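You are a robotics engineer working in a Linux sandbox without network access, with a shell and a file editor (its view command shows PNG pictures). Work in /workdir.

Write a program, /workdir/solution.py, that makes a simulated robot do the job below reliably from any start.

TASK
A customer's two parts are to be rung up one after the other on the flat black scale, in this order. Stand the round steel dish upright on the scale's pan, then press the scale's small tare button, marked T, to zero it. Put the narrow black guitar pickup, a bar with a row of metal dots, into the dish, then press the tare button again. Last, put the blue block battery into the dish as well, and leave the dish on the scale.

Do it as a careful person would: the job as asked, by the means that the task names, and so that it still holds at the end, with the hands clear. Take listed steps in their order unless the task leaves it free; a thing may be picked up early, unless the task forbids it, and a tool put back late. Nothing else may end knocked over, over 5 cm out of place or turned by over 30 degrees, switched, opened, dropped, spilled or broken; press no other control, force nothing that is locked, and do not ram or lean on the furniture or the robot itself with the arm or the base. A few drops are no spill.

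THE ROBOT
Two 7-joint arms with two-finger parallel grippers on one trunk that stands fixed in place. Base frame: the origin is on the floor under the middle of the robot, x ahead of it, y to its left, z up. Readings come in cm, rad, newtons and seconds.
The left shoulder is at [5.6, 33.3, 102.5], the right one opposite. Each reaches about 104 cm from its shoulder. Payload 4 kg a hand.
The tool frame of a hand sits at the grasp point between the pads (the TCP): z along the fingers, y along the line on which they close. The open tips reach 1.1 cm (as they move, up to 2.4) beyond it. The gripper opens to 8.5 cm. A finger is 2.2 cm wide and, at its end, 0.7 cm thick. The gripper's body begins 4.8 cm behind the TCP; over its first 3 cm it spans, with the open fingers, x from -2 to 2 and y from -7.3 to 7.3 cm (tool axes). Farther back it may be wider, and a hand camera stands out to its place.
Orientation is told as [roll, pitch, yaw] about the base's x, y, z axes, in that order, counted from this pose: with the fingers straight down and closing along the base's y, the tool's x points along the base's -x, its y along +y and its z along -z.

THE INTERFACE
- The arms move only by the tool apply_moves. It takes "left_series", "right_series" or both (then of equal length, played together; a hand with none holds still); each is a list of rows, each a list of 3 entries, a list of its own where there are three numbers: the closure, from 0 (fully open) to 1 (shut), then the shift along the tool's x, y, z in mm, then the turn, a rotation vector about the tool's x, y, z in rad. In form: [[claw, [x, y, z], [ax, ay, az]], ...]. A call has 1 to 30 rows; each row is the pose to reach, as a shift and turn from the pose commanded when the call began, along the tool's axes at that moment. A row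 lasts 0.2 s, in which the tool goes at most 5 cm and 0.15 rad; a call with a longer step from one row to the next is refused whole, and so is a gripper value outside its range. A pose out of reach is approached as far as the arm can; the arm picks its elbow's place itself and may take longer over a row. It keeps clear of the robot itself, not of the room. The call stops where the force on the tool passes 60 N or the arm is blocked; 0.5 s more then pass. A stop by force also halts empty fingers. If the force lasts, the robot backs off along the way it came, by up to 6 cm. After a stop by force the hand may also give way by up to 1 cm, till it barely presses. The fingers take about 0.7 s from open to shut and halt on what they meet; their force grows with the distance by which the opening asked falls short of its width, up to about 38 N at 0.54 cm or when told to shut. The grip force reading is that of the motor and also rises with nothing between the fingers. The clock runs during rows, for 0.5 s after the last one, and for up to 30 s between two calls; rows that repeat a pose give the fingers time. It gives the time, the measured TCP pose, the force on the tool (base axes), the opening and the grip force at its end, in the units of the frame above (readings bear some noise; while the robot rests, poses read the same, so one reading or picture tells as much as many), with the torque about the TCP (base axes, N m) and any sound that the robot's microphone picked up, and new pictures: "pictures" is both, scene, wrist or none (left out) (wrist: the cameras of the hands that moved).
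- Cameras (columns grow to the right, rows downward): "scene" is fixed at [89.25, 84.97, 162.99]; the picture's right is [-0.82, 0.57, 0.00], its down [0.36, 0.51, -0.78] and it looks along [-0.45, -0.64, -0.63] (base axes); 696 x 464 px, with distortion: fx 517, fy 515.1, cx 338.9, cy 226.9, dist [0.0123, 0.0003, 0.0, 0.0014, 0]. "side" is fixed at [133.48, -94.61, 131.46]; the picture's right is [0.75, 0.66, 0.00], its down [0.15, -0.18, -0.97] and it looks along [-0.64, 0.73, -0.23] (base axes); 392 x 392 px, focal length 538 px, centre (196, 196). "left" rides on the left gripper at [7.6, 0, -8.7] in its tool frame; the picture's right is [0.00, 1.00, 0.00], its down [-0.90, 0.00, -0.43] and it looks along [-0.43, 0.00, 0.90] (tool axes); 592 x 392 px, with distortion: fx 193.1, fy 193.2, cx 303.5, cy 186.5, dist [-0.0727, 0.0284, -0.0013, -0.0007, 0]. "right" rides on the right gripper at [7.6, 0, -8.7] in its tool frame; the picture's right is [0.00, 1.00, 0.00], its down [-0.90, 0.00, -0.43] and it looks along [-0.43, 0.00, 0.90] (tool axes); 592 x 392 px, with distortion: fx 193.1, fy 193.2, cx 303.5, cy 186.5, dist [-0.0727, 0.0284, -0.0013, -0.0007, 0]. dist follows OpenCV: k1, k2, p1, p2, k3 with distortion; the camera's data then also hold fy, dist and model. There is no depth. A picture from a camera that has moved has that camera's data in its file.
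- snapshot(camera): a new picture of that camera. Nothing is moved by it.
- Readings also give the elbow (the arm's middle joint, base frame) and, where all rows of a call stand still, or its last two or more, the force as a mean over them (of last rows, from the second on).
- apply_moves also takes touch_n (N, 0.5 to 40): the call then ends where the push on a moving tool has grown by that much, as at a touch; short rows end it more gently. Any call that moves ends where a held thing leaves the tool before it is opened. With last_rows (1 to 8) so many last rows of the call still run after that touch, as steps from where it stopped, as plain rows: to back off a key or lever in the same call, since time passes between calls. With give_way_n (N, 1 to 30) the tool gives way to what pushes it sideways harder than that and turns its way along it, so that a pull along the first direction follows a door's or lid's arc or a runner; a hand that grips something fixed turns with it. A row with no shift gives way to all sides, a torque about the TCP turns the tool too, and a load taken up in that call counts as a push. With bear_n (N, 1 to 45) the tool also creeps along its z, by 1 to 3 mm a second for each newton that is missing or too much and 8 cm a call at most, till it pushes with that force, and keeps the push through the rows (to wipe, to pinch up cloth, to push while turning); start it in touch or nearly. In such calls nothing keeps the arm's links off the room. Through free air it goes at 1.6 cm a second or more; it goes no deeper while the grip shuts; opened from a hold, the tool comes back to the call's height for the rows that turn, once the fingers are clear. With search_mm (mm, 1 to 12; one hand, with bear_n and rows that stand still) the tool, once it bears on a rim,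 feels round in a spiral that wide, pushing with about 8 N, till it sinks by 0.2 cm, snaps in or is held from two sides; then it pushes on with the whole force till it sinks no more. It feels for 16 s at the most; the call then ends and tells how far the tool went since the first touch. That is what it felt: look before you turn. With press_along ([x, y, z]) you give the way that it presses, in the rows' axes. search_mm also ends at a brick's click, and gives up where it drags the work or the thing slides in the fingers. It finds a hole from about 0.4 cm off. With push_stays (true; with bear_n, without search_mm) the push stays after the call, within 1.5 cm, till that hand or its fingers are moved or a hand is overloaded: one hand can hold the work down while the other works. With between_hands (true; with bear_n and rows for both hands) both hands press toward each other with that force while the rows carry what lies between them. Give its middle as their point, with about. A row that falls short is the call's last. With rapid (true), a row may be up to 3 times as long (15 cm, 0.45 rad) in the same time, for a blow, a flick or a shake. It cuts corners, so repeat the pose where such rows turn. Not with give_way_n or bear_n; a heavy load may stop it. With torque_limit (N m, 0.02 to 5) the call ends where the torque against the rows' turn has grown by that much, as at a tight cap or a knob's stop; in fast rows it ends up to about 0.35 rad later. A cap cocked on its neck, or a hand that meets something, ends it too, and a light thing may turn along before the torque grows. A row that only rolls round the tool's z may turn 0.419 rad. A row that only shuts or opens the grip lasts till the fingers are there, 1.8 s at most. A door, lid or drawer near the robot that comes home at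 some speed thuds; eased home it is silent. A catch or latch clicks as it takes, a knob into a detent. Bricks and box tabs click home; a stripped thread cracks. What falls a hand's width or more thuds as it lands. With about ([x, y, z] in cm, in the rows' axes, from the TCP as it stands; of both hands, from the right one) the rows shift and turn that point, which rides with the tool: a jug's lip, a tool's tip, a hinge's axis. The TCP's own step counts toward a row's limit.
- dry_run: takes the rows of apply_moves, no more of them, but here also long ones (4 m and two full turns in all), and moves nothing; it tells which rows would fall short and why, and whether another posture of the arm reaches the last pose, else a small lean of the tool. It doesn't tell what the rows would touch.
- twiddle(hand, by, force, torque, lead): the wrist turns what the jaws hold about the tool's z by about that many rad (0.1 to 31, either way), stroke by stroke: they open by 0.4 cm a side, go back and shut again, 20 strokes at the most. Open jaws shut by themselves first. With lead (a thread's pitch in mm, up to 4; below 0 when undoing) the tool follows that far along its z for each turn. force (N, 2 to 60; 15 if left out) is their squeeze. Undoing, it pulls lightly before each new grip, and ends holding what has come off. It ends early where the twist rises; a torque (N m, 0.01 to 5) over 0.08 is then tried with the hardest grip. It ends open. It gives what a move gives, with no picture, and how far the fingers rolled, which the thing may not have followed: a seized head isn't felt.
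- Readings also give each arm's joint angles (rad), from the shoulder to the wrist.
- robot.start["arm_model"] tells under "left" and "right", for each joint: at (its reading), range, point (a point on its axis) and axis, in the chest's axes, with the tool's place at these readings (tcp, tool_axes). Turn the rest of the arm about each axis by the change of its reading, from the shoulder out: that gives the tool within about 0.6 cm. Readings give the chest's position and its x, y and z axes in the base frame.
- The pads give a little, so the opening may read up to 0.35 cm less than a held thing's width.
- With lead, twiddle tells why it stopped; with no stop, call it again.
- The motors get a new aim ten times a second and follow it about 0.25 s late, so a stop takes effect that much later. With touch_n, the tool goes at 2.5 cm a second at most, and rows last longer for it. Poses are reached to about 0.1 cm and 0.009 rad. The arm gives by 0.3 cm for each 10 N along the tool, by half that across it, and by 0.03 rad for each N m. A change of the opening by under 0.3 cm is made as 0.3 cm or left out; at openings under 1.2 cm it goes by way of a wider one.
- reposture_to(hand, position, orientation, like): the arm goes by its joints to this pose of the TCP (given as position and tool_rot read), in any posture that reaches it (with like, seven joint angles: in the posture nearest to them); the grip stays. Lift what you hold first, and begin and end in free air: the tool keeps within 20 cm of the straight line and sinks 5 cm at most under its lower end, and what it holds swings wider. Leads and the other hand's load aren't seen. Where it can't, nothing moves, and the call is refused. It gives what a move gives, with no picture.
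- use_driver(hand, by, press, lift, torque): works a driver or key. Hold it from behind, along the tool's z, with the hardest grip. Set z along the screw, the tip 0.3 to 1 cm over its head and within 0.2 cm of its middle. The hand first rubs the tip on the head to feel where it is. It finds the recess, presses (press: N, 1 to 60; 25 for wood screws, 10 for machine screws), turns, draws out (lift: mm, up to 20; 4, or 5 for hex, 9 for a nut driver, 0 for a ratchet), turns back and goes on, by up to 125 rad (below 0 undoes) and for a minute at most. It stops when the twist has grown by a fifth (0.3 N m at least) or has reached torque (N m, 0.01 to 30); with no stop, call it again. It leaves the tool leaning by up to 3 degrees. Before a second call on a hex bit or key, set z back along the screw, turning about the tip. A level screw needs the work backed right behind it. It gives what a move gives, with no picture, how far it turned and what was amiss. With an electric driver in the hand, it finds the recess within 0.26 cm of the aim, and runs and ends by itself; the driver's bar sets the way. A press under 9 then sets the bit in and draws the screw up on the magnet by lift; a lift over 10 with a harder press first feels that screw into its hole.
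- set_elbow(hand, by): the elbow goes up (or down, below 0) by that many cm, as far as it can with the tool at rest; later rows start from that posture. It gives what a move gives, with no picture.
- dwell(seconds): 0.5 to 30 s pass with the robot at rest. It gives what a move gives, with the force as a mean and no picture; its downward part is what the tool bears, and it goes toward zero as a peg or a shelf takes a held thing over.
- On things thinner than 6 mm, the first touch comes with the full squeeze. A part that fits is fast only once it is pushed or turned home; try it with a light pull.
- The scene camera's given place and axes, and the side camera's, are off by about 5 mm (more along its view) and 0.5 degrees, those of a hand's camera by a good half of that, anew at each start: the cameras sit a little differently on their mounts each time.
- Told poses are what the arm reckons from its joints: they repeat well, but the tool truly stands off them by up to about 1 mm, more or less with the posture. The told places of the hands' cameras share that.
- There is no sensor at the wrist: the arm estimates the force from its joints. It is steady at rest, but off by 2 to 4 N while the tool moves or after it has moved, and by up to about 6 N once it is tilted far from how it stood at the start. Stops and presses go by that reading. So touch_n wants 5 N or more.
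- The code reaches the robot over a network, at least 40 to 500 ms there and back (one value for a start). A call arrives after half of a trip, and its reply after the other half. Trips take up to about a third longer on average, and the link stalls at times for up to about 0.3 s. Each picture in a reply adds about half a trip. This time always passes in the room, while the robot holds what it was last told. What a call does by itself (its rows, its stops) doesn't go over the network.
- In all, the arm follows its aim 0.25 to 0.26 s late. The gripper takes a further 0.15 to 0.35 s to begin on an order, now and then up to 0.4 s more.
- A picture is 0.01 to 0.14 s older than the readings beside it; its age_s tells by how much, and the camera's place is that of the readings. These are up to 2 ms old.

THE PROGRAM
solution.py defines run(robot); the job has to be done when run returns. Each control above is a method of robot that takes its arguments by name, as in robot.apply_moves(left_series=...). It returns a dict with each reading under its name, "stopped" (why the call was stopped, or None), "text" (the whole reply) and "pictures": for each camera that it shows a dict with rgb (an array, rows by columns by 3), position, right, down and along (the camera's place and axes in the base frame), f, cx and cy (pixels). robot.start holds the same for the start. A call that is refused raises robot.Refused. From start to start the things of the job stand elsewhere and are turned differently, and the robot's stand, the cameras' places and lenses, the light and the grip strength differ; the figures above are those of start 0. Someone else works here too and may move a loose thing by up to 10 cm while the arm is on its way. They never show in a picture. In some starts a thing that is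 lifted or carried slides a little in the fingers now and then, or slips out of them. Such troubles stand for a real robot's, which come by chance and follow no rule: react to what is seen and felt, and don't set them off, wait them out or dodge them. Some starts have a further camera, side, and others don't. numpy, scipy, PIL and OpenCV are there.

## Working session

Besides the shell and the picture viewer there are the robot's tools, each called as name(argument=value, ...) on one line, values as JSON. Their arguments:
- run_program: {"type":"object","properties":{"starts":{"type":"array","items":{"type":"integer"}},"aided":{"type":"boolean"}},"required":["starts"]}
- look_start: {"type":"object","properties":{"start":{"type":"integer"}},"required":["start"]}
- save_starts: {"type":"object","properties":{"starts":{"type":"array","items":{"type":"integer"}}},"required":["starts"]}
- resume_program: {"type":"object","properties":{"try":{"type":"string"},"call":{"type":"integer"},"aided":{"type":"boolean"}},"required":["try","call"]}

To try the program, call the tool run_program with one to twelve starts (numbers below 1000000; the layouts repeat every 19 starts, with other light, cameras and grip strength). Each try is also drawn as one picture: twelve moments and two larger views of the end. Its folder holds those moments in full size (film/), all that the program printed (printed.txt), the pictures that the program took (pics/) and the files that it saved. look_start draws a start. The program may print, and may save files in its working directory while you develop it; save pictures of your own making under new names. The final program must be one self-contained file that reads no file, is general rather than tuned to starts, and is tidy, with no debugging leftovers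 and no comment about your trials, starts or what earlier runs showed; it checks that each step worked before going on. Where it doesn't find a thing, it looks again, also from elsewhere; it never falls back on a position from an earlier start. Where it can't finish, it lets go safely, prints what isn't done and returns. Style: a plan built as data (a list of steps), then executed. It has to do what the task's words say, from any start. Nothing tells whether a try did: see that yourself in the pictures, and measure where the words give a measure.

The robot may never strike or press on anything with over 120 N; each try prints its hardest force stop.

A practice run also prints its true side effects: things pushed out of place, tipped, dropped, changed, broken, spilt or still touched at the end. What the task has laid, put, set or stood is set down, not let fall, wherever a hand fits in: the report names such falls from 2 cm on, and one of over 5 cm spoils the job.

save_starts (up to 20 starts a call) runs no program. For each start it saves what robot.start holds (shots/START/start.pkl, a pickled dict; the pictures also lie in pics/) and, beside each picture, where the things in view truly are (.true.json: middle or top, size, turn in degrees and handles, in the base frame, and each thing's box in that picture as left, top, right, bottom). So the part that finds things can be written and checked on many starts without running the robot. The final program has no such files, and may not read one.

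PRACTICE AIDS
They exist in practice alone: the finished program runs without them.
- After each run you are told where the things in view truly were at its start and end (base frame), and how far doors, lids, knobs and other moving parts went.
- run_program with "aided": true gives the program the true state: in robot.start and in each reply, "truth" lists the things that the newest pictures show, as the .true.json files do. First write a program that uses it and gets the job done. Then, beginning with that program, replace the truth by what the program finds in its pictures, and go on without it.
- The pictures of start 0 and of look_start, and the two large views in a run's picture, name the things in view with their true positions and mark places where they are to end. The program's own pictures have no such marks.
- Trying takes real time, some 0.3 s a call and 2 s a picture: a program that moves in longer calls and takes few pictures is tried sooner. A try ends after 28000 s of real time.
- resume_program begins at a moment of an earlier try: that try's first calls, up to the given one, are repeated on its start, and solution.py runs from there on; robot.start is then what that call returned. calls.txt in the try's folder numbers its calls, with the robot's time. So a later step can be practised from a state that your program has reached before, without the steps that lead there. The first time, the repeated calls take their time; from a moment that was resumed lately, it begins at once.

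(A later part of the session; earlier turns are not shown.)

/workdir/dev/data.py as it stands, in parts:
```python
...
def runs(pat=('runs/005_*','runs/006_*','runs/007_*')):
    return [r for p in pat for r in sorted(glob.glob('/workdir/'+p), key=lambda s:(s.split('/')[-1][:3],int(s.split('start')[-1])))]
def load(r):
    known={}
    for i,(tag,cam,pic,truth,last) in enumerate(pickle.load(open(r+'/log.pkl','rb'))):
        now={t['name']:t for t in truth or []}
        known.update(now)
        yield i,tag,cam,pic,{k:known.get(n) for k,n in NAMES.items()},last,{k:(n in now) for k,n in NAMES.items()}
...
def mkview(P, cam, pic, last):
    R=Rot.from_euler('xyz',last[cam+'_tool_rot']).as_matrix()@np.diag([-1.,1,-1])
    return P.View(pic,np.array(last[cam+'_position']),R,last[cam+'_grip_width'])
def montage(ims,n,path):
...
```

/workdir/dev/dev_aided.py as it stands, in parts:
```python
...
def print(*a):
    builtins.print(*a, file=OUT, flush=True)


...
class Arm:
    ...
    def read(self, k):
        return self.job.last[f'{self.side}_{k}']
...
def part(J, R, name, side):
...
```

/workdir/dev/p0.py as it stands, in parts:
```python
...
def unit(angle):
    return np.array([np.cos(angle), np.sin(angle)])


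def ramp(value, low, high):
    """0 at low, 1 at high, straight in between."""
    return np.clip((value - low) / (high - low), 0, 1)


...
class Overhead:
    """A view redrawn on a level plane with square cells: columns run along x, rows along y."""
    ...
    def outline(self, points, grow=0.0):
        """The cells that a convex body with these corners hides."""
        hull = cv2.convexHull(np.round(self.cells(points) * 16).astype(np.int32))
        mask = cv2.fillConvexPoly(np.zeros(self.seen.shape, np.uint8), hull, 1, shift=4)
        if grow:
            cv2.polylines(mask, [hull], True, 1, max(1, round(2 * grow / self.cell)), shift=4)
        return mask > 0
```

View /workdir/view/a.png

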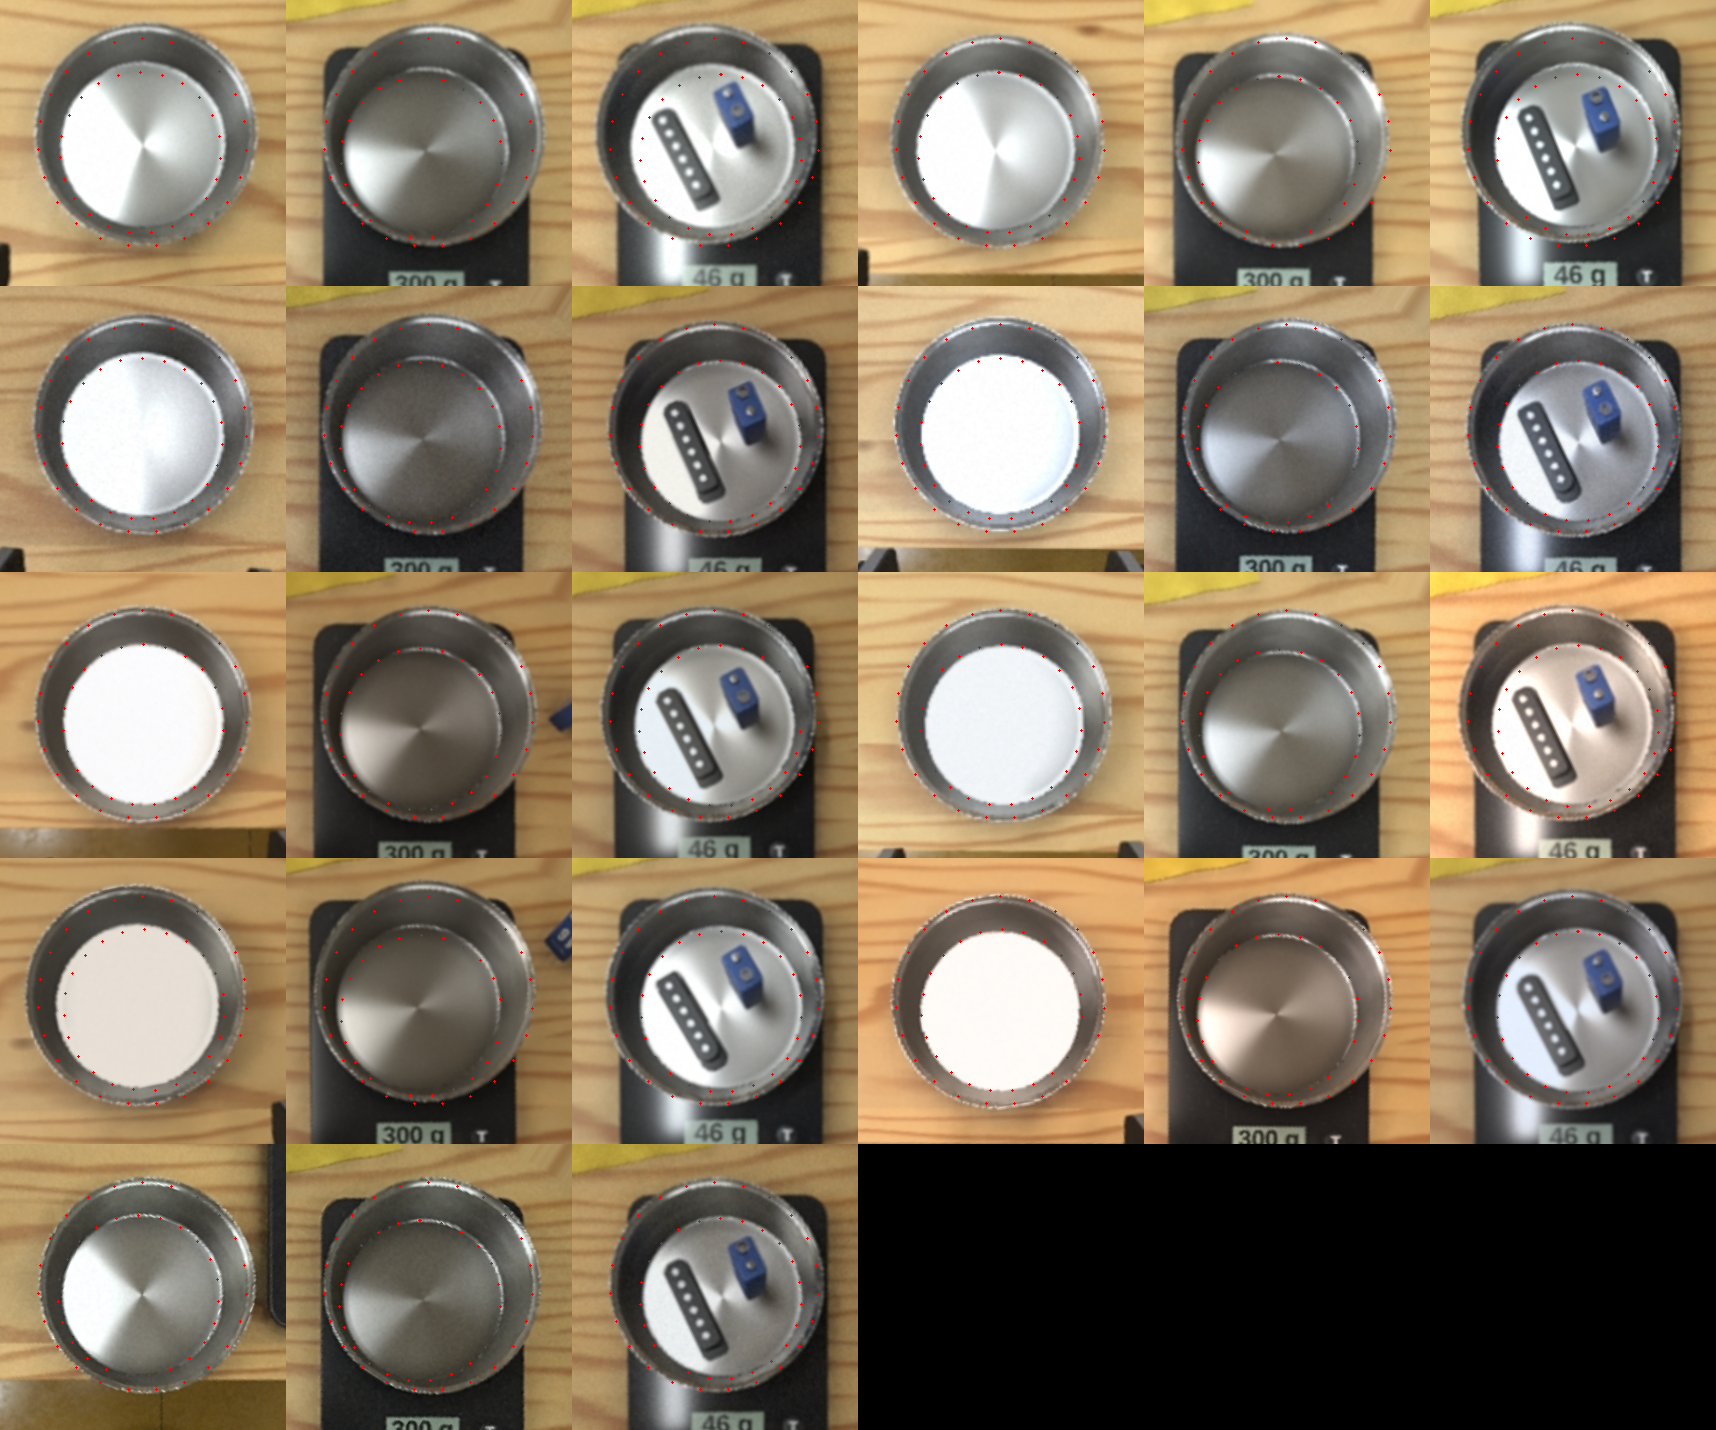

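```bash
cd /workdir && cat > dev/p1.py <<'E'
from p0 import *
from dataclasses import dataclass

SCALE_SIZE = (22.0, 17.0, 1.8)
PAN = (1.8, 0.0)
DISPLAY, DISPLAY_SIZE = (-8.6, 0.0), (2.5, 6.1)
BUTTON, BUTTON_HEIGHT = (-8.6, -5.5), 0.3
DISH_RIM, DISH_HEIGHT = 7.4, 4.2
DISH_FLOOR, DISH_FLOOR_HEIGHT = 6.4, 1.35
PART_SIZES = {
    'pickup': [(8.2, 2.0, 1.6)],
    'battery': [(2.6, 1.8, 4.6), (4.6, 2.6, 1.8), (4.6, 1.8, 2.6)],
}


@dataclass
class Box:
    """A block that stands on a level surface at height z, its length along yaw."""
    xy: np.ndarray
    yaw: float
    z: float
    size: tuple

    @property
    def top(self):
        return self.z + self.size[2]

    def at(self, own):
        """Base x, y of points given along and across the block."""
        return self.xy + np.asarray(own) @ np.array([unit(self.yaw), unit(self.yaw + np.pi / 2)])

    def outside(self, xy):
        """How far points lie outside the footprint (below 0 inside it)."""
        own = (xy - self.xy) @ np.array([unit(self.yaw), unit(self.yaw + np.pi / 2)]).T
        over = np.abs(own) - np.array(self.size[:2]) / 2
        return np.linalg.norm(np.maximum(over, 0), axis=-1) + np.minimum(over.max(axis=-1), 0)

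    def corners(self):
        foot = self.at(np.array([[1, 1], [1, -1], [-1, -1], [-1, 1]]) * self.size[:2] / 2)
        return np.array([[*xy, z] for xy in foot for z in (self.z, self.top)])


@dataclass
class Dish:
    """The dish with the middle of its base at xy, z; slope is not zero when it leans on the scale's edge."""
    xy: np.ndarray
    z: float
    slope: np.ndarray

    @property
    def top(self):
        return self.z + DISH_HEIGHT

    def circle(self, radius, height, count=72):
        round_ = radius * unit(np.linspace(0, 2 * np.pi, count, endpoint=False)).T
        axis = np.r_[-self.slope, 1] / np.hypot(1, np.linalg.norm(self.slope))
        lean = Rot.from_rotvec(np.cross([0, 0, 1], axis)).as_matrix()
        return np.r_[self.xy, self.z] + np.c_[round_, np.full(count, height)] @ lean.T

    def corners(self):
        return np.r_[self.circle(DISH_RIM, DISH_HEIGHT), self.circle(DISH_FLOOR, 0)]

    def outside(self, xy):
        return np.linalg.norm(xy - self.xy, axis=-1) - DISH_RIM


def resting_dish(xy, scale):
    """How the dish must rest at xy: on the scale, on the bench, or leaning between the two."""
    gap = scale.outside(xy)
    if gap <= 0 or gap >= DISH_FLOOR:
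        return Dish(xy, scale.top if gap <= 0 else scale.z, np.zeros(2))
    downhill = np.array([scale.outside(xy + step) - gap for step in 0.01 * np.eye(2)]) / 0.01
    rise = scale.size[2] / (DISH_FLOOR + gap)
    return Dish(xy, scale.z + rise * DISH_FLOOR, -rise * downhill)


def climb(score, start, steps, halvings=4):
    """Pattern search for the nearest peak of score."""
    best, moves = np.array(start, float), np.r_[np.diag(steps), -np.diag(steps)]
    peak = score(best)
    for _ in range(halvings + 1):
        for _ in range(12):
            scores = [score(best + move) for move in moves]
            if max(scores) <= peak:
                break
            peak, best = max(scores), best + moves[np.argmax(scores)]
        moves = moves / 2
    return best, peak


def mean_over(values, cells):
    return float(values[cells].mean()) if cells.any() else np.nan


def disc(diameter, cell):
    return cv2.getStructuringElement(cv2.MORPH_ELLIPSE, (round(diameter / cell) | 1,) * 2)


def fit_box(above, evidence, box):
    """Moves a box till its outline holds as much evidence (-1 to 1) as it can."""
    def placed(pose):
        return Box(pose[:2], pose[2], box.z, box.size)
    pose, peak = climb(lambda pose: evidence[above.outline(placed(pose).corners())].sum(),
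                       [*box.xy, box.yaw], [0.6, 0.6, 1.2 / box.size[0]], 3)
    return placed(pose), peak


def find_scale(view, bench, centre, half, dish=None):
    """The scale, its yaw pointing from the display to the pan, or None."""
    top = bench + SCALE_SIZE[2]
    above = Overhead(view, centre, half + 14, top, 0.5)
    evidence = (2 * above.grey * ramp(above.light, 1.0, 0.6) - 1) * above.seen
    if dish:
        evidence[above.outline(dish.corners())] = 0
    grid = np.dstack(np.meshgrid(*[np.arange(-16, 16.1, 0.5)] * 2))
    matches = []
    for yaw in np.radians(np.arange(0, 180, 10)):
        gap = Box(np.zeros(2), yaw, bench, SCALE_SIZE).outside(grid)
        match = cv2.filter2D(evidence, -1, (gap < 0) - 1.0 * ((gap >= 0) & (gap < 2)), borderType=cv2.BORDER_CONSTANT)
        matches.append((match.max(), yaw, above.xy.reshape(-1, 2)[match.argmax()]))
    _, yaw, xy = max(matches, key=lambda match: match[0])

    above = Overhead(view, xy, 18, top, 0.12)
    known = (above.seen > 0) & ~(above.outline(dish.corners(), 0.5) if dish else np.False_)
    scale, _ = fit_box(above, (2 * above.grey - 1) * known, Box(xy, yaw, bench, SCALE_SIZE))
    body = above.outline(scale.corners())
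    around = above.outline(scale.corners(), 1.5) & ~body
    ways = [Box(scale.xy, scale.yaw + turn, bench, SCALE_SIZE) for turn in (0, np.pi)]
    glow = [np.nan_to_num(mean_over(above.light, known & (display_of(way).outside(above.xy) < 0))) for way in ways]
    dark = np.median(above.light[known & body]) if (known & body).any() else np.nan
    find_scale.info = (above.seen[body].mean(), mean_over(above.grey, known & body), mean_over(above.grey, known & around), dark, max(glow), min(glow))
    if (above.seen[body].mean() > 0.6 and mean_over(above.grey, known & body) > 0.85
            and mean_over(above.grey, known & around) < 0.3 and max(glow) > 1.6 * dark):
        return ways[np.argmax(glow)]
    return None


def display_of(scale):
    return Box(scale.at(DISPLAY), scale.yaw, scale.top, (*DISPLAY_SIZE, 0))


def edge_field(above, blur):
    """For each cell, how sure an edge is there (0 to 1) and its doubled direction, as a complex number."""
    field = 0
    for layer in (np.log(above.light + 0.15), 0.7 * above.grey):
        layer = cv2.GaussianBlur(layer, (0, 0), 0.1 / above.cell)
        along_y, along_x = np.gradient(layer, above.cell)
        field = field + (along_x + 1j * along_y) ** 2
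    field = [cv2.GaussianBlur(part, (0, 0), blur / above.cell) for part in (field.real, field.imag)]
    return (field[0] + 1j * field[1]) / (np.hypot(*field) + 0.3) * above.seen


def find_dish(view, scale, centre, half):
    """The dish, told by the edges of its rim and of its floor, or None."""
    above = Overhead(view, centre, half + 9, scale.z + DISH_HEIGHT + 0.9, 0.25)
    field = edge_field(above, 0.25)
    offsets = np.arange(-8.5, 8.6, 0.25)
    spoke = offsets + 1j * offsets[:, None]
    ring = (np.abs(np.abs(spoke) - DISH_RIM) < 0.35) * np.exp(2j * np.angle(spoke))
    match = sum(cv2.filter2D(part(field), -1, part(ring), borderType=cv2.BORDER_CONSTANT) for part in (np.real, np.imag))
    fits = []
    for _ in range(3):
        xy = above.xy.reshape(-1, 2)[match.argmax()]
        match[np.linalg.norm(above.xy - xy, axis=2) < 2.5] = -np.inf
        fits.append(fit_dish(view, scale, xy))
    dish, rim, floor, seen, grey, light = max(fits, key=lambda fit: fit[1] + fit[2])
    find_dish.info = (rim, floor, seen, grey, light)
    return dish


def fit_dish(view, scale, xy):
    above = Overhead(view, xy, 13, scale.z + DISH_HEIGHT + 0.9, 0.12)
    field = edge_field(above, 0.15)

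    def along(points):
        cells = above.cells(points)
        tangent = (np.roll(cells, 1, 0) - np.roll(cells, -1, 0)) @ [1, 1j]
        where = cells[None].astype(np.float32)
        value = sum(cv2.remap(part(field), where, None, cv2.INTER_LINEAR)[0] * -part(np.exp(2j * np.angle(tangent))) for part in (np.real, np.imag))
        return value.mean(), cv2.remap(above.seen, where, None, cv2.INTER_NEAREST).mean()

    def edges(xy):
        dish = resting_dish(xy, scale)
        return along(dish.circle(DISH_RIM, DISH_HEIGHT)), along(dish.circle(DISH_FLOOR, DISH_FLOOR_HEIGHT))

    xy, _ = climb(lambda xy: sum(edge for edge, _ in edges(xy)), xy, [0.5, 0.5], 3)
    dish = resting_dish(xy, scale)
    (rim, seen), (floor, _) = edges(xy)
    inside = above.outline(dish.circle(DISH_RIM, DISH_HEIGHT)) & (above.seen > 0)
    return dish, rim, floor, seen, mean_over(above.grey, inside), mean_over(above.light, inside)
E
cat >> dev/data.py <<'E'
def true_scale(P,T):
    pan=np.array(T['pan']['top']); yaw=np.radians(T['pan']['yaw']+90)
    return P.Box(pan[:2]-1.8*P.unit(yaw),yaw,90.1,P.SCALE_SIZE)
def true_dish(P,T):
    return P.Dish(np.array(T['dish']['centre'][:2]),T['dish']['foot_top_z'][0],np.zeros(2))
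E
cat > dev/e_scale.py <<'E'
import sys,time; sys.path.insert(0,'dev')
from data import *; import p1 as P, cv2, collections
np.set_printoptions(precision=2,suppress=True,linewidth=200)
S=collections.defaultdict(list)
t0=time.time();n=0
for r in runs():
  for i,tag,cam,pic,T,last,vis in load(r):
    if tag in('survey','scale','dishonscale','button','in block battery','look block battery'):
        v=mkview(P,cam,pic,last); ts=true_scale(P,T); n+=1
        s=P.find_scale(v,90.1,[68,0],np.array([18,40]))
        e=np.r_[s.xy-ts.xy,np.degrees(P.np.angle(np.exp(1j*(s.yaw-ts.yaw)))),s.at(P.BUTTON)-ts.at(P.BUTTON)] if s else np.full(5,np.nan)
        S[tag,cam].append(np.r_[e,P.find_scale.info])
        if (not s and not tag.startswith('look')) or np.abs(e[3:]).max()>0.9: print(r[-11:],i,tag,e,np.array(P.find_scale.info))
print((time.time()-t0)/n)
for k,a in S.items():
    a=np.array(a); ok=~np.isnan(a[:,0]); print(k,len(a),ok.sum())
    if ok.any(): print('  mean',a[ok].mean(0),'\n  min ',a[ok].min(0),'\n  max ',a[ok].max(0))
E
python dev/e_scale.py
```

```text
/005_start0 9 dishonscale [nan nan nan nan nan] [1.   0.92 0.09 0.59 0.74 0.49]
/005_start0 10 button [nan nan nan nan nan] [0.66 0.95 0.36 0.93 1.18 0.  ]
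/005_start0 48 in block battery [nan nan nan nan nan] [1.   0.97 0.1  0.82 1.01 0.81]
/006_start1 5 survey [1.  0.8 0.  1.  0.8] [1.   0.94 0.03 0.38 1.16 0.66]
/006_start1 13 dishonscale [nan nan nan nan nan] [1.   0.97 0.21 0.57 0.78 0.56]
/006_start1 14 button [nan nan nan nan nan] [0.12 0.9  0.36 0.32 0.35 0.  ]
/006_start1 33 in block battery [nan nan nan nan nan] [0.17 0.78 0.1  0.42 0.34 0.  ]
/006_start2 4 survey [-0.3  -0.97  0.   -0.3  -0.97] [1.   0.87 0.01 0.26 0.76 0.39]
/006_start2 15 dishonscale [nan nan nan nan nan] [1.   0.93 0.19 0.58 0.73 0.56]
/006_start2 16 button [nan nan nan nan nan] [0.96 0.97 0.17 0.76 1.08 0.83]
/006_start2 35 in block battery [nan nan nan nan nan] [1.   0.96 0.1  0.69 0.86 0.76]
/006_start3 5 survey [0.95 0.38 0.   0.95 0.38] [1.   0.93 0.03 0.46 1.15 0.66]
/006_start3 13 dishonscale [nan nan nan nan nan] [1.   0.92 0.1  0.63 0.81 0.6 ]
/006_start3 14 button [nan nan nan nan nan] [0.1  0.87 0.1  0.44 0.54 0.  ]
/006_start3 24 button [nan nan nan nan nan] [0.96 0.98 0.17 0.73 1.14 0.99]
/006_start3 33 in block battery [nan nan nan nan nan] [1.   0.98 0.15 0.74 0.96 0.83]
/006_start4 13 dishonscale [nan nan nan nan nan] [1.   0.92 0.09 0.6  0.73 0.54]
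/006_start4 14 button [nan nan nan nan nan] [0.97 0.97 0.18 0.8  1.14 0.86]
/006_start4 33 in block battery [nan nan nan nan nan] [1.   0.96 0.09 0.77 0.97 0.78]
/006_start5 13 dishonscale [nan nan nan nan nan] [1.   0.95 0.2  0.57 0.8  0.55]
/006_start5 14 button [nan nan nan nan nan] [0.96 0.97 0.15 0.79 1.14 0.95]
/006_start5 33 in block battery [nan nan nan nan nan] [1.   0.97 0.12 0.75 0.95 0.81]
/006_start6 15 dishonscale [nan nan nan nan nan] [1.   0.94 0.14 0.58 0.73 0.55]
/006_start6 16 button [nan nan nan nan nan] [0.97 0.98 0.19 0.79 1.09 0.81]
/006_start6 35 in block battery [nan nan nan nan nan] [1.   0.97 0.09 0.73 0.95 0.77]
/006_start7 13 dishonscale [nan nan nan nan nan] [1.   0.92 0.13 0.59 0.74 0.57]
/006_start7 14 button [nan nan nan nan nan] [0.97 0.97 0.15 0.77 1.11 0.87]
/006_start7 33 in block battery [nan nan nan nan nan] [1.   0.96 0.09 0.73 0.93 0.76]
/006_start8 5 survey [nan nan nan nan nan] [1.   0.85 0.   0.33 1.05 0.58]
/006_start8 13 dishonscale [nan nan nan nan nan] [1.   0.93 0.15 0.58 0.75 0.56]
/006_start8 14 button [nan nan nan nan nan] [0.96 0.95 0.14 0.77 1.15 0.85]
/006_start8 36 in block battery [nan nan nan nan nan] [1.   0.94 0.08 0.77 0.99 0.86]
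/006_start9 13 dishonscale [nan nan nan nan nan] [1.   0.93 0.14 0.57 0.71 0.53]
/006_start9 14 button [nan nan nan nan nan] [0.11 0.89 0.06 0.38 0.16 0.  ]
/006_start9 33 in block battery [nan nan nan nan nan] [1.   0.96 0.08 0.78 1.   0.77]
007_start10 13 dishonscale [nan nan nan nan nan] [1.   0.93 0.17 0.58 0.74 0.54]
007_start10 14 button [nan nan nan nan nan] [0.97 0.97 0.17 0.79 1.12 0.79]
007_start10 31 look block battery [-0.07  2.02  0.   -0.07  2.02] [0.63 0.96 0.09 0.35 1.17 0.92]
007_start10 36 in block battery [nan nan nan nan nan] [1.   0.97 0.08 0.72 0.94 0.74]
007_start11 4 survey [-0.15 -1.4   0.   -0.15 -1.4 ] [1.   0.89 0.   0.33 0.99 0.52]
007_start11 5 survey [nan nan nan nan nan] [1.   0.85 0.   0.4  0.98 0.6 ]
007_start11 13 dishonscale [nan nan nan nan nan] [1.   0.91 0.11 0.6  0.76 0.56]
007_start11 14 button [nan nan nan nan nan] [0.96 0.96 0.15 0.77 1.06 0.82]
007_start11 24 button [nan nan nan nan nan] [0.96 0.95 0.15 0.68 1.07 0.82]
007_start11 33 in block battery [nan nan nan nan nan] [1.   0.96 0.1  0.72 0.9  0.74]
007_start12 13 dishonscale [nan nan nan nan nan] [1.   0.9  0.17 0.56 0.68 0.52]
007_start12 14 button [nan nan nan nan nan] [0.96 0.95 0.11 0.81 1.1  0.71]
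007_start12 24 button [nan nan nan nan nan] [0.96 0.95 0.1  0.74 1.11 0.69]
007_start12 28 look block battery [0.   1.47 0.   0.   1.47] [0.6  0.92 0.01 0.38 1.21 0.82]
007_start12 33 in block battery [nan nan nan nan nan] [1.   0.94 0.04 0.81 0.94 0.67]
007_start13 15 dishonscale [nan nan nan nan nan] [1.   0.93 0.19 0.58 0.76 0.5 ]
007_start13 16 button [nan nan nan nan nan] [0.11 0.86 0.28 0.38 0.35 0.  ]
007_start13 35 in block battery [nan nan nan nan nan] [1.   0.97 0.11 0.8  1.04 0.83]
007_start14 13 dishonscale [nan nan nan nan nan] [1.   0.91 0.13 0.58 0.7  0.54]
007_start14 14 button [nan nan nan nan nan] [0.96 0.96 0.12 0.79 1.14 0.74]
007_start14 33 in block battery [nan nan nan nan nan] [1.   0.94 0.04 0.77 0.91 0.68]
007_start15 13 dishonscale [nan nan nan nan nan] [1.   0.89 0.12 0.57 0.68 0.52]
007_start15 14 button [nan nan nan nan nan] [0.1  0.9  0.25 0.37 0.37 0.  ]
007_start15 47 in block battery [nan nan nan nan nan] [1.   0.98 0.12 0.78 0.98 0.78]
007_start16 13 dishonscale [nan nan nan nan nan] [1.   0.92 0.19 0.56 0.77 0.51]
007_start16 14 button [nan nan nan nan nan] [0.97 0.96 0.15 0.77 1.13 0.74]
007_start16 33 in block battery [nan nan nan nan nan] [1.   0.96 0.07 0.74 0.96 0.73]
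007_start17 15 dishonscale [nan nan nan nan nan] [1.   0.93 0.14 0.57 0.74 0.55]
007_start17 16 button [nan nan nan nan nan] [0.96 0.97 0.16 0.76 1.03 0.84]
007_start17 26 button [nan nan nan nan nan] [0.96 0.96 0.16 0.67 1.03 0.82]
007_start17 35 in block battery [nan nan nan nan nan] [1.   0.96 0.1  0.7  0.89 0.75]
007_start18 13 dishonscale [nan nan nan nan nan] [1.   0.93 0.1  0.62 0.76 0.58]
007_start18 14 button [nan nan nan nan nan] [0.11 0.85 0.08 0.42 0.2  0.  ]
007_start18 35 in block battery [nan nan nan nan nan] [1.   0.98 0.15 0.76 1.03 0.96]
0.0832290556523707
('survey', 'left') 19 19
  mean [ 0.11 -0.21  1.19  0.22 -0.39  1.    0.88  0.01  0.29  0.92  0.46] 
  min  [-0.3  -1.4  -0.39 -0.3  -1.4   1.    0.85  0.    0.25  0.76  0.38] 
  max  [0.7  0.7  3.52 0.7  0.7  1.   0.92 0.13 0.35 1.1  0.55]
('survey', 'right') 19 17
  mean [0.05 0.27 0.05 0.06 0.27 1.   0.91 0.02 0.37 1.09 0.59] 
  min  [-0.65 -0.12  0.   -0.65 -0.12  1.    0.89  0.    0.34  0.97  0.52] 
  max  [1.   0.9  0.78 1.   0.9  1.   0.94 0.05 0.46 1.17 0.66]
('scale', 'left') 19 19
  mean [ 0.12  0.06 -0.04  0.11  0.07  1.    0.96  0.01  0.29  0.94  0.47] 
  min  [-0.15 -0.35 -0.39 -0.15 -0.3   1.    0.93  0.    0.27  0.87  0.44] 
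  max  [0.65 0.3  0.78 0.65 0.3  1.   0.99 0.04 0.3  1.   0.49]
('dishonscale', 'left') 19 0
('button', 'right') 38 15
  mean [0.22 0.36 0.81 0.3  0.24 0.97 0.97 0.17 0.71 1.18 0.84] 
  min  [-0.2   0.07  0.39 -0.09 -0.04  0.96  0.95  0.13  0.67  1.11  0.71] 
  max  [0.72 0.72 1.17 0.84 0.55 0.97 0.98 0.21 0.76 1.28 1.13]
('look block battery', 'right') 21 2
  mean [-0.04  1.75  0.   -0.04  1.75  0.62  0.94  0.05  0.36  1.19  0.87] 
  min  [-0.07  1.47  0.   -0.07  1.47  0.6   0.92  0.01  0.35  1.17  0.82] 
  max  [0.   2.02 0.   0.   2.02 0.63 0.96 0.09 0.38 1.21 0.92]
('in block battery', 'right') 19 0
```

```bash
cd /workdir && cat > dev/t6.py <<'E'
import sys; sys.path.insert(0,'dev')
from data import *; import p1 as P, cv2
ims=[]
for r in [runs()[k] for k in (1,3,8,11,15,5)]:
  done=set()
  for i,tag,cam,pic,T,last,vis in load(r):
    if tag in('survey','button','in block battery') and (tag,cam) not in done:
        done.add((tag,cam))
        v=mkview(P,cam,pic,last); ts=true_scale(P,T); o=P.Overhead(v,ts.xy,np.array([14,11.]),91.9,0.11)
        f=lambda a: np.swapaxes(a,0,1)[::-1,::-1]
        rgb=o.rgb+12; g=np.log(rgb[...,1]**2/rgb[...,0]/rgb[...,2]); g=g-np.median(g[(ts.outside(o.xy)<0)&(o.seen>0)])
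        ims+=[f(255*(o.rgb/255)**0.6), f(np.dstack([o.grey,P.ramp(g,0.03,0.15),P.ramp(o.light,0.5,0.3)])*255)]
montage(ims,8,'a.png')
E
python dev/t6.py
```

```text
(no output)
```

View /workdir/view/a.png

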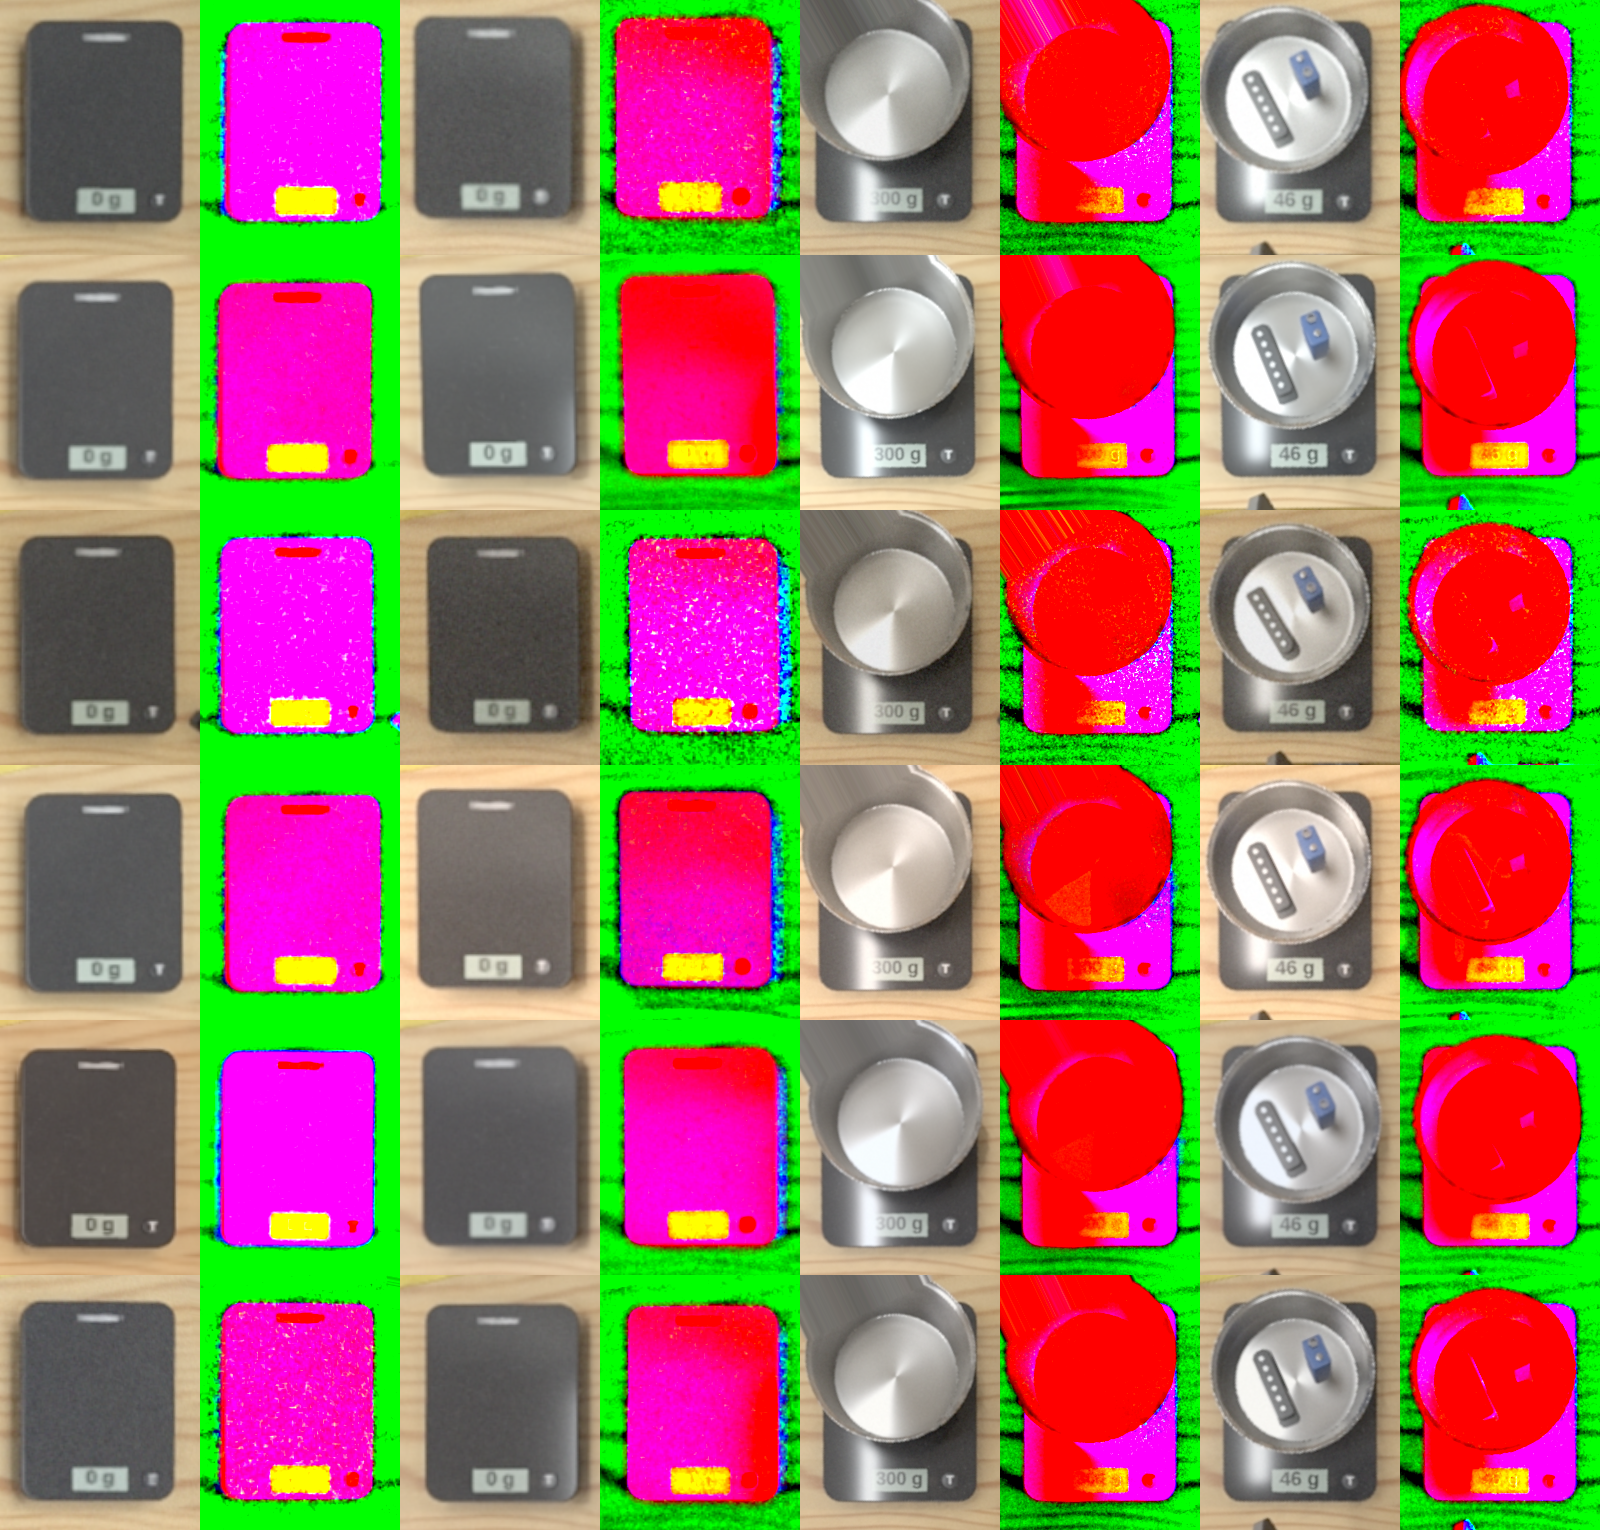

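```bash
cd /workdir && python - <<'E'
s=open('dev/p1.py').read()
a=s.index('def fit_box'); b=s.index('def display_of')
s=s[:a]+'''def blurred(above, layer, sigma):
    return cv2.GaussianBlur(layer.astype(np.float32), (0, 0), sigma / above.cell)


def fit_box(above, evidence, box):
    """Moves a box till its outline holds as much evidence (-1 to 1) as it can."""
    def placed(pose):
        return Box(pose[:2], pose[2], box.z, box.size)
    pose, peak = climb(lambda pose: evidence[above.outline(placed(pose).corners())].sum(),
                       [*box.xy, box.yaw], [0.6, 0.6, 1.2 / box.size[0]], 3)
    return placed(pose), peak


def find_scale(view, bench, centre, half, dish=None):
    """The scale, its yaw pointing from the display to the pan, or None."""
    top, face_size = bench + SCALE_SIZE[2], (*SCALE_SIZE[:2], 0)

    def survey(centre, half, cell):
        above = Overhead(view, centre, half, top, cell)
        known = above.seen > 0
        if dish:
            known &= ~above.outline(dish.corners(), 0.5)
        return above, known, (2 * above.grey - 1) * known

    above, known, evidence = survey(centre, half + 14, 0.5)
    grid = np.dstack(np.meshgrid(*[np.arange(-16, 16.1, 0.5)] * 2))
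    matches = []
    for yaw in np.radians(np.arange(0, 180, 10)):
        gap = Box(np.zeros(2), yaw, top, face_size).outside(grid)
        pattern = np.where(gap < 0, 1.0, -1.5 * (gap < 2))
        match = cv2.filter2D(evidence, -1, pattern, borderType=cv2.BORDER_CONSTANT)
        matches.append((match.max(), yaw, above.xy.reshape(-1, 2)[match.argmax()]))
    _, yaw, xy = max(matches, key=lambda match: match[0])

    above, known, evidence = survey(xy, 18, 0.12)
    face, _ = fit_box(above, blurred(above, evidence, 0.4), Box(xy, yaw, top, face_size))
    gap = face.outside(above.xy)
    body, around = known & (gap < -0.5), known & (gap > 0.5) & (gap < 2)
    if not body.any():
        return None
    red, green, blue = np.moveaxis(above.rgb + 12, 2, 0)
    tint = np.log(green * green / (red * blue))
    tint -= np.median(tint[body])
    ways = [Box(face.xy, face.yaw + turn, bench, SCALE_SIZE) for turn in (0, np.pi)]
    glow = [np.nan_to_num(mean_over(tint * above.light, known & (display_of(way).outside(above.xy) < 0))) for way in ways]
    find_scale.info = (above.seen[gap < 0].mean(), mean_over(above.grey, body), mean_over(above.grey, around), np.median(above.light[body]), max(glow), min(glow))
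    if (above.seen[gap < 0].mean() > 0.85 and mean_over(above.grey, body) > 0.8
            and mean_over(above.grey, around) < 0.35 and max(glow) > 0.04):
        return ways[np.argmax(glow)]
    return None


'''+s[b:]
open('dev/p1.py','w').write(s)
E
sed -i 's/np.array(\[18,40\]))/np.array([18,40]),true_dish(P,T) if T["dish"]["foot_top_z"][0]>91 else None)/' dev/e_scale.py && python dev/e_scale.py
```

```text
/006_start1 5 survey [0.92 0.5  0.   0.92 0.5 ] [1.   1.   0.02 0.38 0.17 0.01]
0.09192180633544922
('survey', 'left') 19 19
  mean [ 0.11  0.19 -0.1   0.1   0.21  1.    1.    0.01  0.28  0.16  0.  ] 
  min  [-0.15 -0.42 -1.56 -0.15 -0.42  1.    0.99  0.    0.25  0.14 -0.  ] 
  max  [0.7  0.8  0.39 0.7  0.8  1.   1.   0.1  0.34 0.19 0.01]
('survey', 'right') 19 19
  mean [ 0.05 -0.09  0.04  0.06 -0.1   1.    1.    0.01  0.37  0.16  0.  ] 
  min  [-0.65 -0.8  -0.78 -0.65 -0.8   1.    0.98  0.    0.32  0.15 -0.  ] 
  max  [0.92 0.58 1.17 0.92 0.58 1.   1.   0.04 0.46 0.17 0.01]
('scale', 'left') 19 19
  mean [ 0.1   0.07 -0.02  0.1   0.07  1.    1.    0.    0.29  0.16  0.  ] 
  min  [-0.15 -0.3  -0.39 -0.15 -0.3   1.    0.99  0.    0.27  0.15  0.  ] 
  max  [0.65 0.35 0.78 0.69 0.3  1.   1.   0.01 0.3  0.17 0.01]
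('dishonscale', 'left') 19 19
  mean [ 0.22  0.01 -0.33  0.18  0.06  1.    0.99  0.01  0.26  0.13  0.  ] 
  min  [-0.08 -0.3  -1.17 -0.15 -0.3   1.    0.98  0.    0.24  0.12  0.  ] 
  max  [0.65 0.43 0.   0.65 0.43 1.   1.   0.06 0.3  0.14 0.  ]
('button', 'right') 38 38
  mean [0.16 0.37 1.5  0.31 0.15 0.97 0.99 0.01 0.39 0.1  0.  ] 
  min  [-0.35  0.07  0.   -0.27 -0.21  0.95  0.98  0.    0.34  0.08  0.  ] 
  max  [0.67 0.8  2.34 0.83 0.68 0.98 1.   0.03 0.45 0.12 0.  ]
('look block battery', 'right') 21 4
  mean [ 0.27  0.04  0.49  0.32 -0.03  0.92  0.99  0.02  0.51  0.12  0.  ] 
  min  [ 0.08 -0.2   0.    0.08 -0.26  0.87  0.99  0.    0.38  0.05 -0.  ] 
  max  [0.35 0.3  1.95 0.49 0.3  0.95 1.   0.06 0.73 0.15 0.  ]
('in block battery', 'right') 19 19
  mean [0.12 0.32 0.25 0.14 0.28 1.   0.99 0.01 0.42 0.12 0.  ] 
  min  [-0.35 -0.07  0.   -0.35 -0.08  1.    0.96  0.    0.36  0.11  0.  ] 
  max  [0.8  0.8  1.17 0.88 0.8  1.   1.   0.09 0.53 0.13 0.  ]
```

```bash
cd /workdir && cat > dev/e_dish.py <<'E'
import sys,time; sys.path.insert(0,'dev')
from data import *; import p1 as P, cv2, collections
np.set_printoptions(precision=2,suppress=True,linewidth=200)
S=collections.defaultdict(list)
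t0=time.time();n=0
for r in runs():
  for i,tag,cam,pic,T,last,vis in load(r):
    if tag in('survey','scale','dish','hoverdish','atdish','dishonscale','button','in block battery','in spare guitar pickup','look block battery'):
        v=mkview(P,cam,pic,last); ts=true_scale(P,T); td=true_dish(P,T); n+=1
        s=P.find_dish(v,ts,[66,0],np.array([18,55]))
        e=s.xy-td.xy; good=np.linalg.norm(e)<1.2
        S[tag,cam,bool(good)].append(np.r_[e,P.find_dish.info])
        if not good and tag not in('look block battery',) and (tag,cam)!=('survey','right'): print(r[-11:],i,tag,e,np.array(P.find_dish.info))
print((time.time()-t0)/n)
for k,a in sorted(S.items()):
    a=np.array(a); print(k,len(a))
    print('  mean',np.nanmean(a,0),'\n  min ',np.nanmin(a,0),'\n  max ',np.nanmax(a,0))
E
python dev/e_dish.py
```

```text
/005_start0 2 scale [  5.77 -43.3 ] [0.33 0.04 1.   0.97 0.34]
/006_start2 6 scale [  3.64 -29.86] [0.25 0.15 1.   0.91 0.37]
/006_start4 6 scale [ -0.28 -46.27] [0.34 0.02 1.   0.97 0.32]
/006_start6 8 hoverdish [-1.75  1.2 ] [0.18 0.18 0.53 0.82 0.78]
/006_start7 6 scale [  2.83 -36.99] [0.28 0.07 1.   0.96 0.35]
/006_start8 6 scale [  2.39 -41.05] [0.3  0.09 1.   0.97 0.35]
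/006_start9 6 scale [  2.35 -39.19] [0.24 0.15 1.   0.92 0.36]
007_start10 6 scale [ -1.26 -44.99] [0.25 0.15 1.   0.93 0.37]
007_start11 6 scale [  0.08 -34.65] [0.21 0.16 1.   0.91 0.4 ]
007_start14 6 scale [  2.  -40.1] [0.23 0.15 1.   0.92 0.36]
007_start15 6 scale [  0.91 -41.26] [0.29 0.08 1.   0.96 0.33]
007_start18 6 scale [  0.88 -46.2 ] [0.2  0.18 1.   0.92 0.39]
0.10561677888661873
('atdish', 'left', True) 19
  mean [0.12 0.02 0.62 0.49 0.77 0.96 0.85] 
  min  [-0.38 -0.34  0.5   0.41  0.75  0.89  0.65] 
  max  [0.65 0.5  0.66 0.57 0.78 0.99 1.07]
('button', 'right', True) 38
  mean [-0.03  0.    0.61  0.71  0.75  0.99  0.93] 
  min  [-0.55 -0.33  0.5   0.62  0.69  0.96  0.81] 
  max  [0.75 0.45 0.65 0.76 0.79 1.   1.07]
('dish', 'left', True) 23
  mean [0.09 0.04 0.81 0.85 1.   0.99 1.15] 
  min  [-0.21 -0.36  0.71  0.74  1.    0.91  0.95] 
  max  [0.59 0.5  0.87 0.89 1.   1.   1.35]
('dishonscale', 'left', True) 19
  mean [ 0.07 -0.05  0.8   0.55  1.    0.94  0.72] 
  min  [-0.36 -0.49  0.73  0.51  1.    0.9   0.69] 
  max  [0.59 0.28 0.85 0.59 1.   0.97 0.76]
('hoverdish', 'left', False) 1
  mean [-1.75  1.2   0.18  0.18  0.53  0.82  0.78] 
  min  [-1.75  1.2   0.18  0.18  0.53  0.82  0.78] 
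  max  [-1.75  1.2   0.18  0.18  0.53  0.82  0.78]
('hoverdish', 'left', True) 22
  mean [0.02 0.02 0.64 0.6  0.79 0.98 0.93] 
  min  [-0.44 -0.34  0.45  0.29  0.53  0.95  0.73] 
  max  [0.4  0.44 0.71 0.68 0.89 1.   1.24]
('in block battery', 'right', True) 19
  mean [0.11 0.07 0.8  0.77 1.   0.99 0.98] 
  min  [-0.36 -0.2   0.72  0.67  1.    0.98  0.89] 
  max  [0.7  0.45 0.86 0.85 1.   1.   1.1 ]
('in spare guitar pickup', 'right', True) 19
  mean [0.13 0.09 0.8  0.76 1.   0.99 1.05] 
  min  [-0.36 -0.2   0.7   0.66  1.    0.98  0.94] 
  max  [0.7  0.46 0.85 0.85 1.   1.   1.18]
('look block battery', 'right', False) 13
  mean [ -5.01 -16.73   0.16   0.16   0.51   0.76   0.48] 
  min  [-22.69 -61.24   0.08   0.05   0.18   0.02   0.17] 
  max  [ 2.89 -4.72  0.26  0.28  1.    1.    0.9 ]
('look block battery', 'right', True) 8
  mean [0.12 0.   0.52 0.47 0.61 0.98 0.82] 
  min  [-0.24 -0.47  0.28  0.13  0.31  0.97  0.69] 
  max  [0.45 0.36 0.85 0.82 1.   1.   0.99]
('scale', 'left', False) 11
  mean [  1.75 -40.35   0.26   0.11   1.     0.94   0.36] 
  min  [ -1.26 -46.27   0.2    0.02   1.     0.91   0.32] 
  max  [  5.77 -29.86   0.34   0.18   1.     0.97   0.4 ]
('scale', 'left', True) 8
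  mean [0.29 0.3  0.5  0.45 0.59 0.99 0.99] 
  min  [ 0.08 -0.36  0.4   0.38  0.44  0.97  0.77] 
  max  [0.84 0.79 0.59 0.5  0.67 1.   1.28]
('survey', 'left', True) 19
  mean [0.15 0.01 0.78 0.68 0.99 0.98 1.11] 
  min  [-0.21 -0.55  0.74  0.46  0.9   0.94  0.66] 
  max  [0.65 0.6  0.83 0.84 1.   1.   1.5 ]
('survey', 'right', False) 15
  mean [ -0.1  -40.17   0.28   0.21   0.96   0.98   0.46] 
  min  [ -4.96 -50.95   0.19   0.17   0.43   0.96   0.37] 
  max  [2.16 1.07 0.37 0.28 1.   0.99 1.05]
('survey', 'right', True) 4
  mean [ 0.18 -0.25  0.47  0.4   0.56  0.97  1.23] 
  min  [ 0.08 -0.4   0.3   0.27  0.33  0.95  0.99] 
  max  [ 0.34 -0.05  0.83  0.67  1.    0.99  1.63]
```

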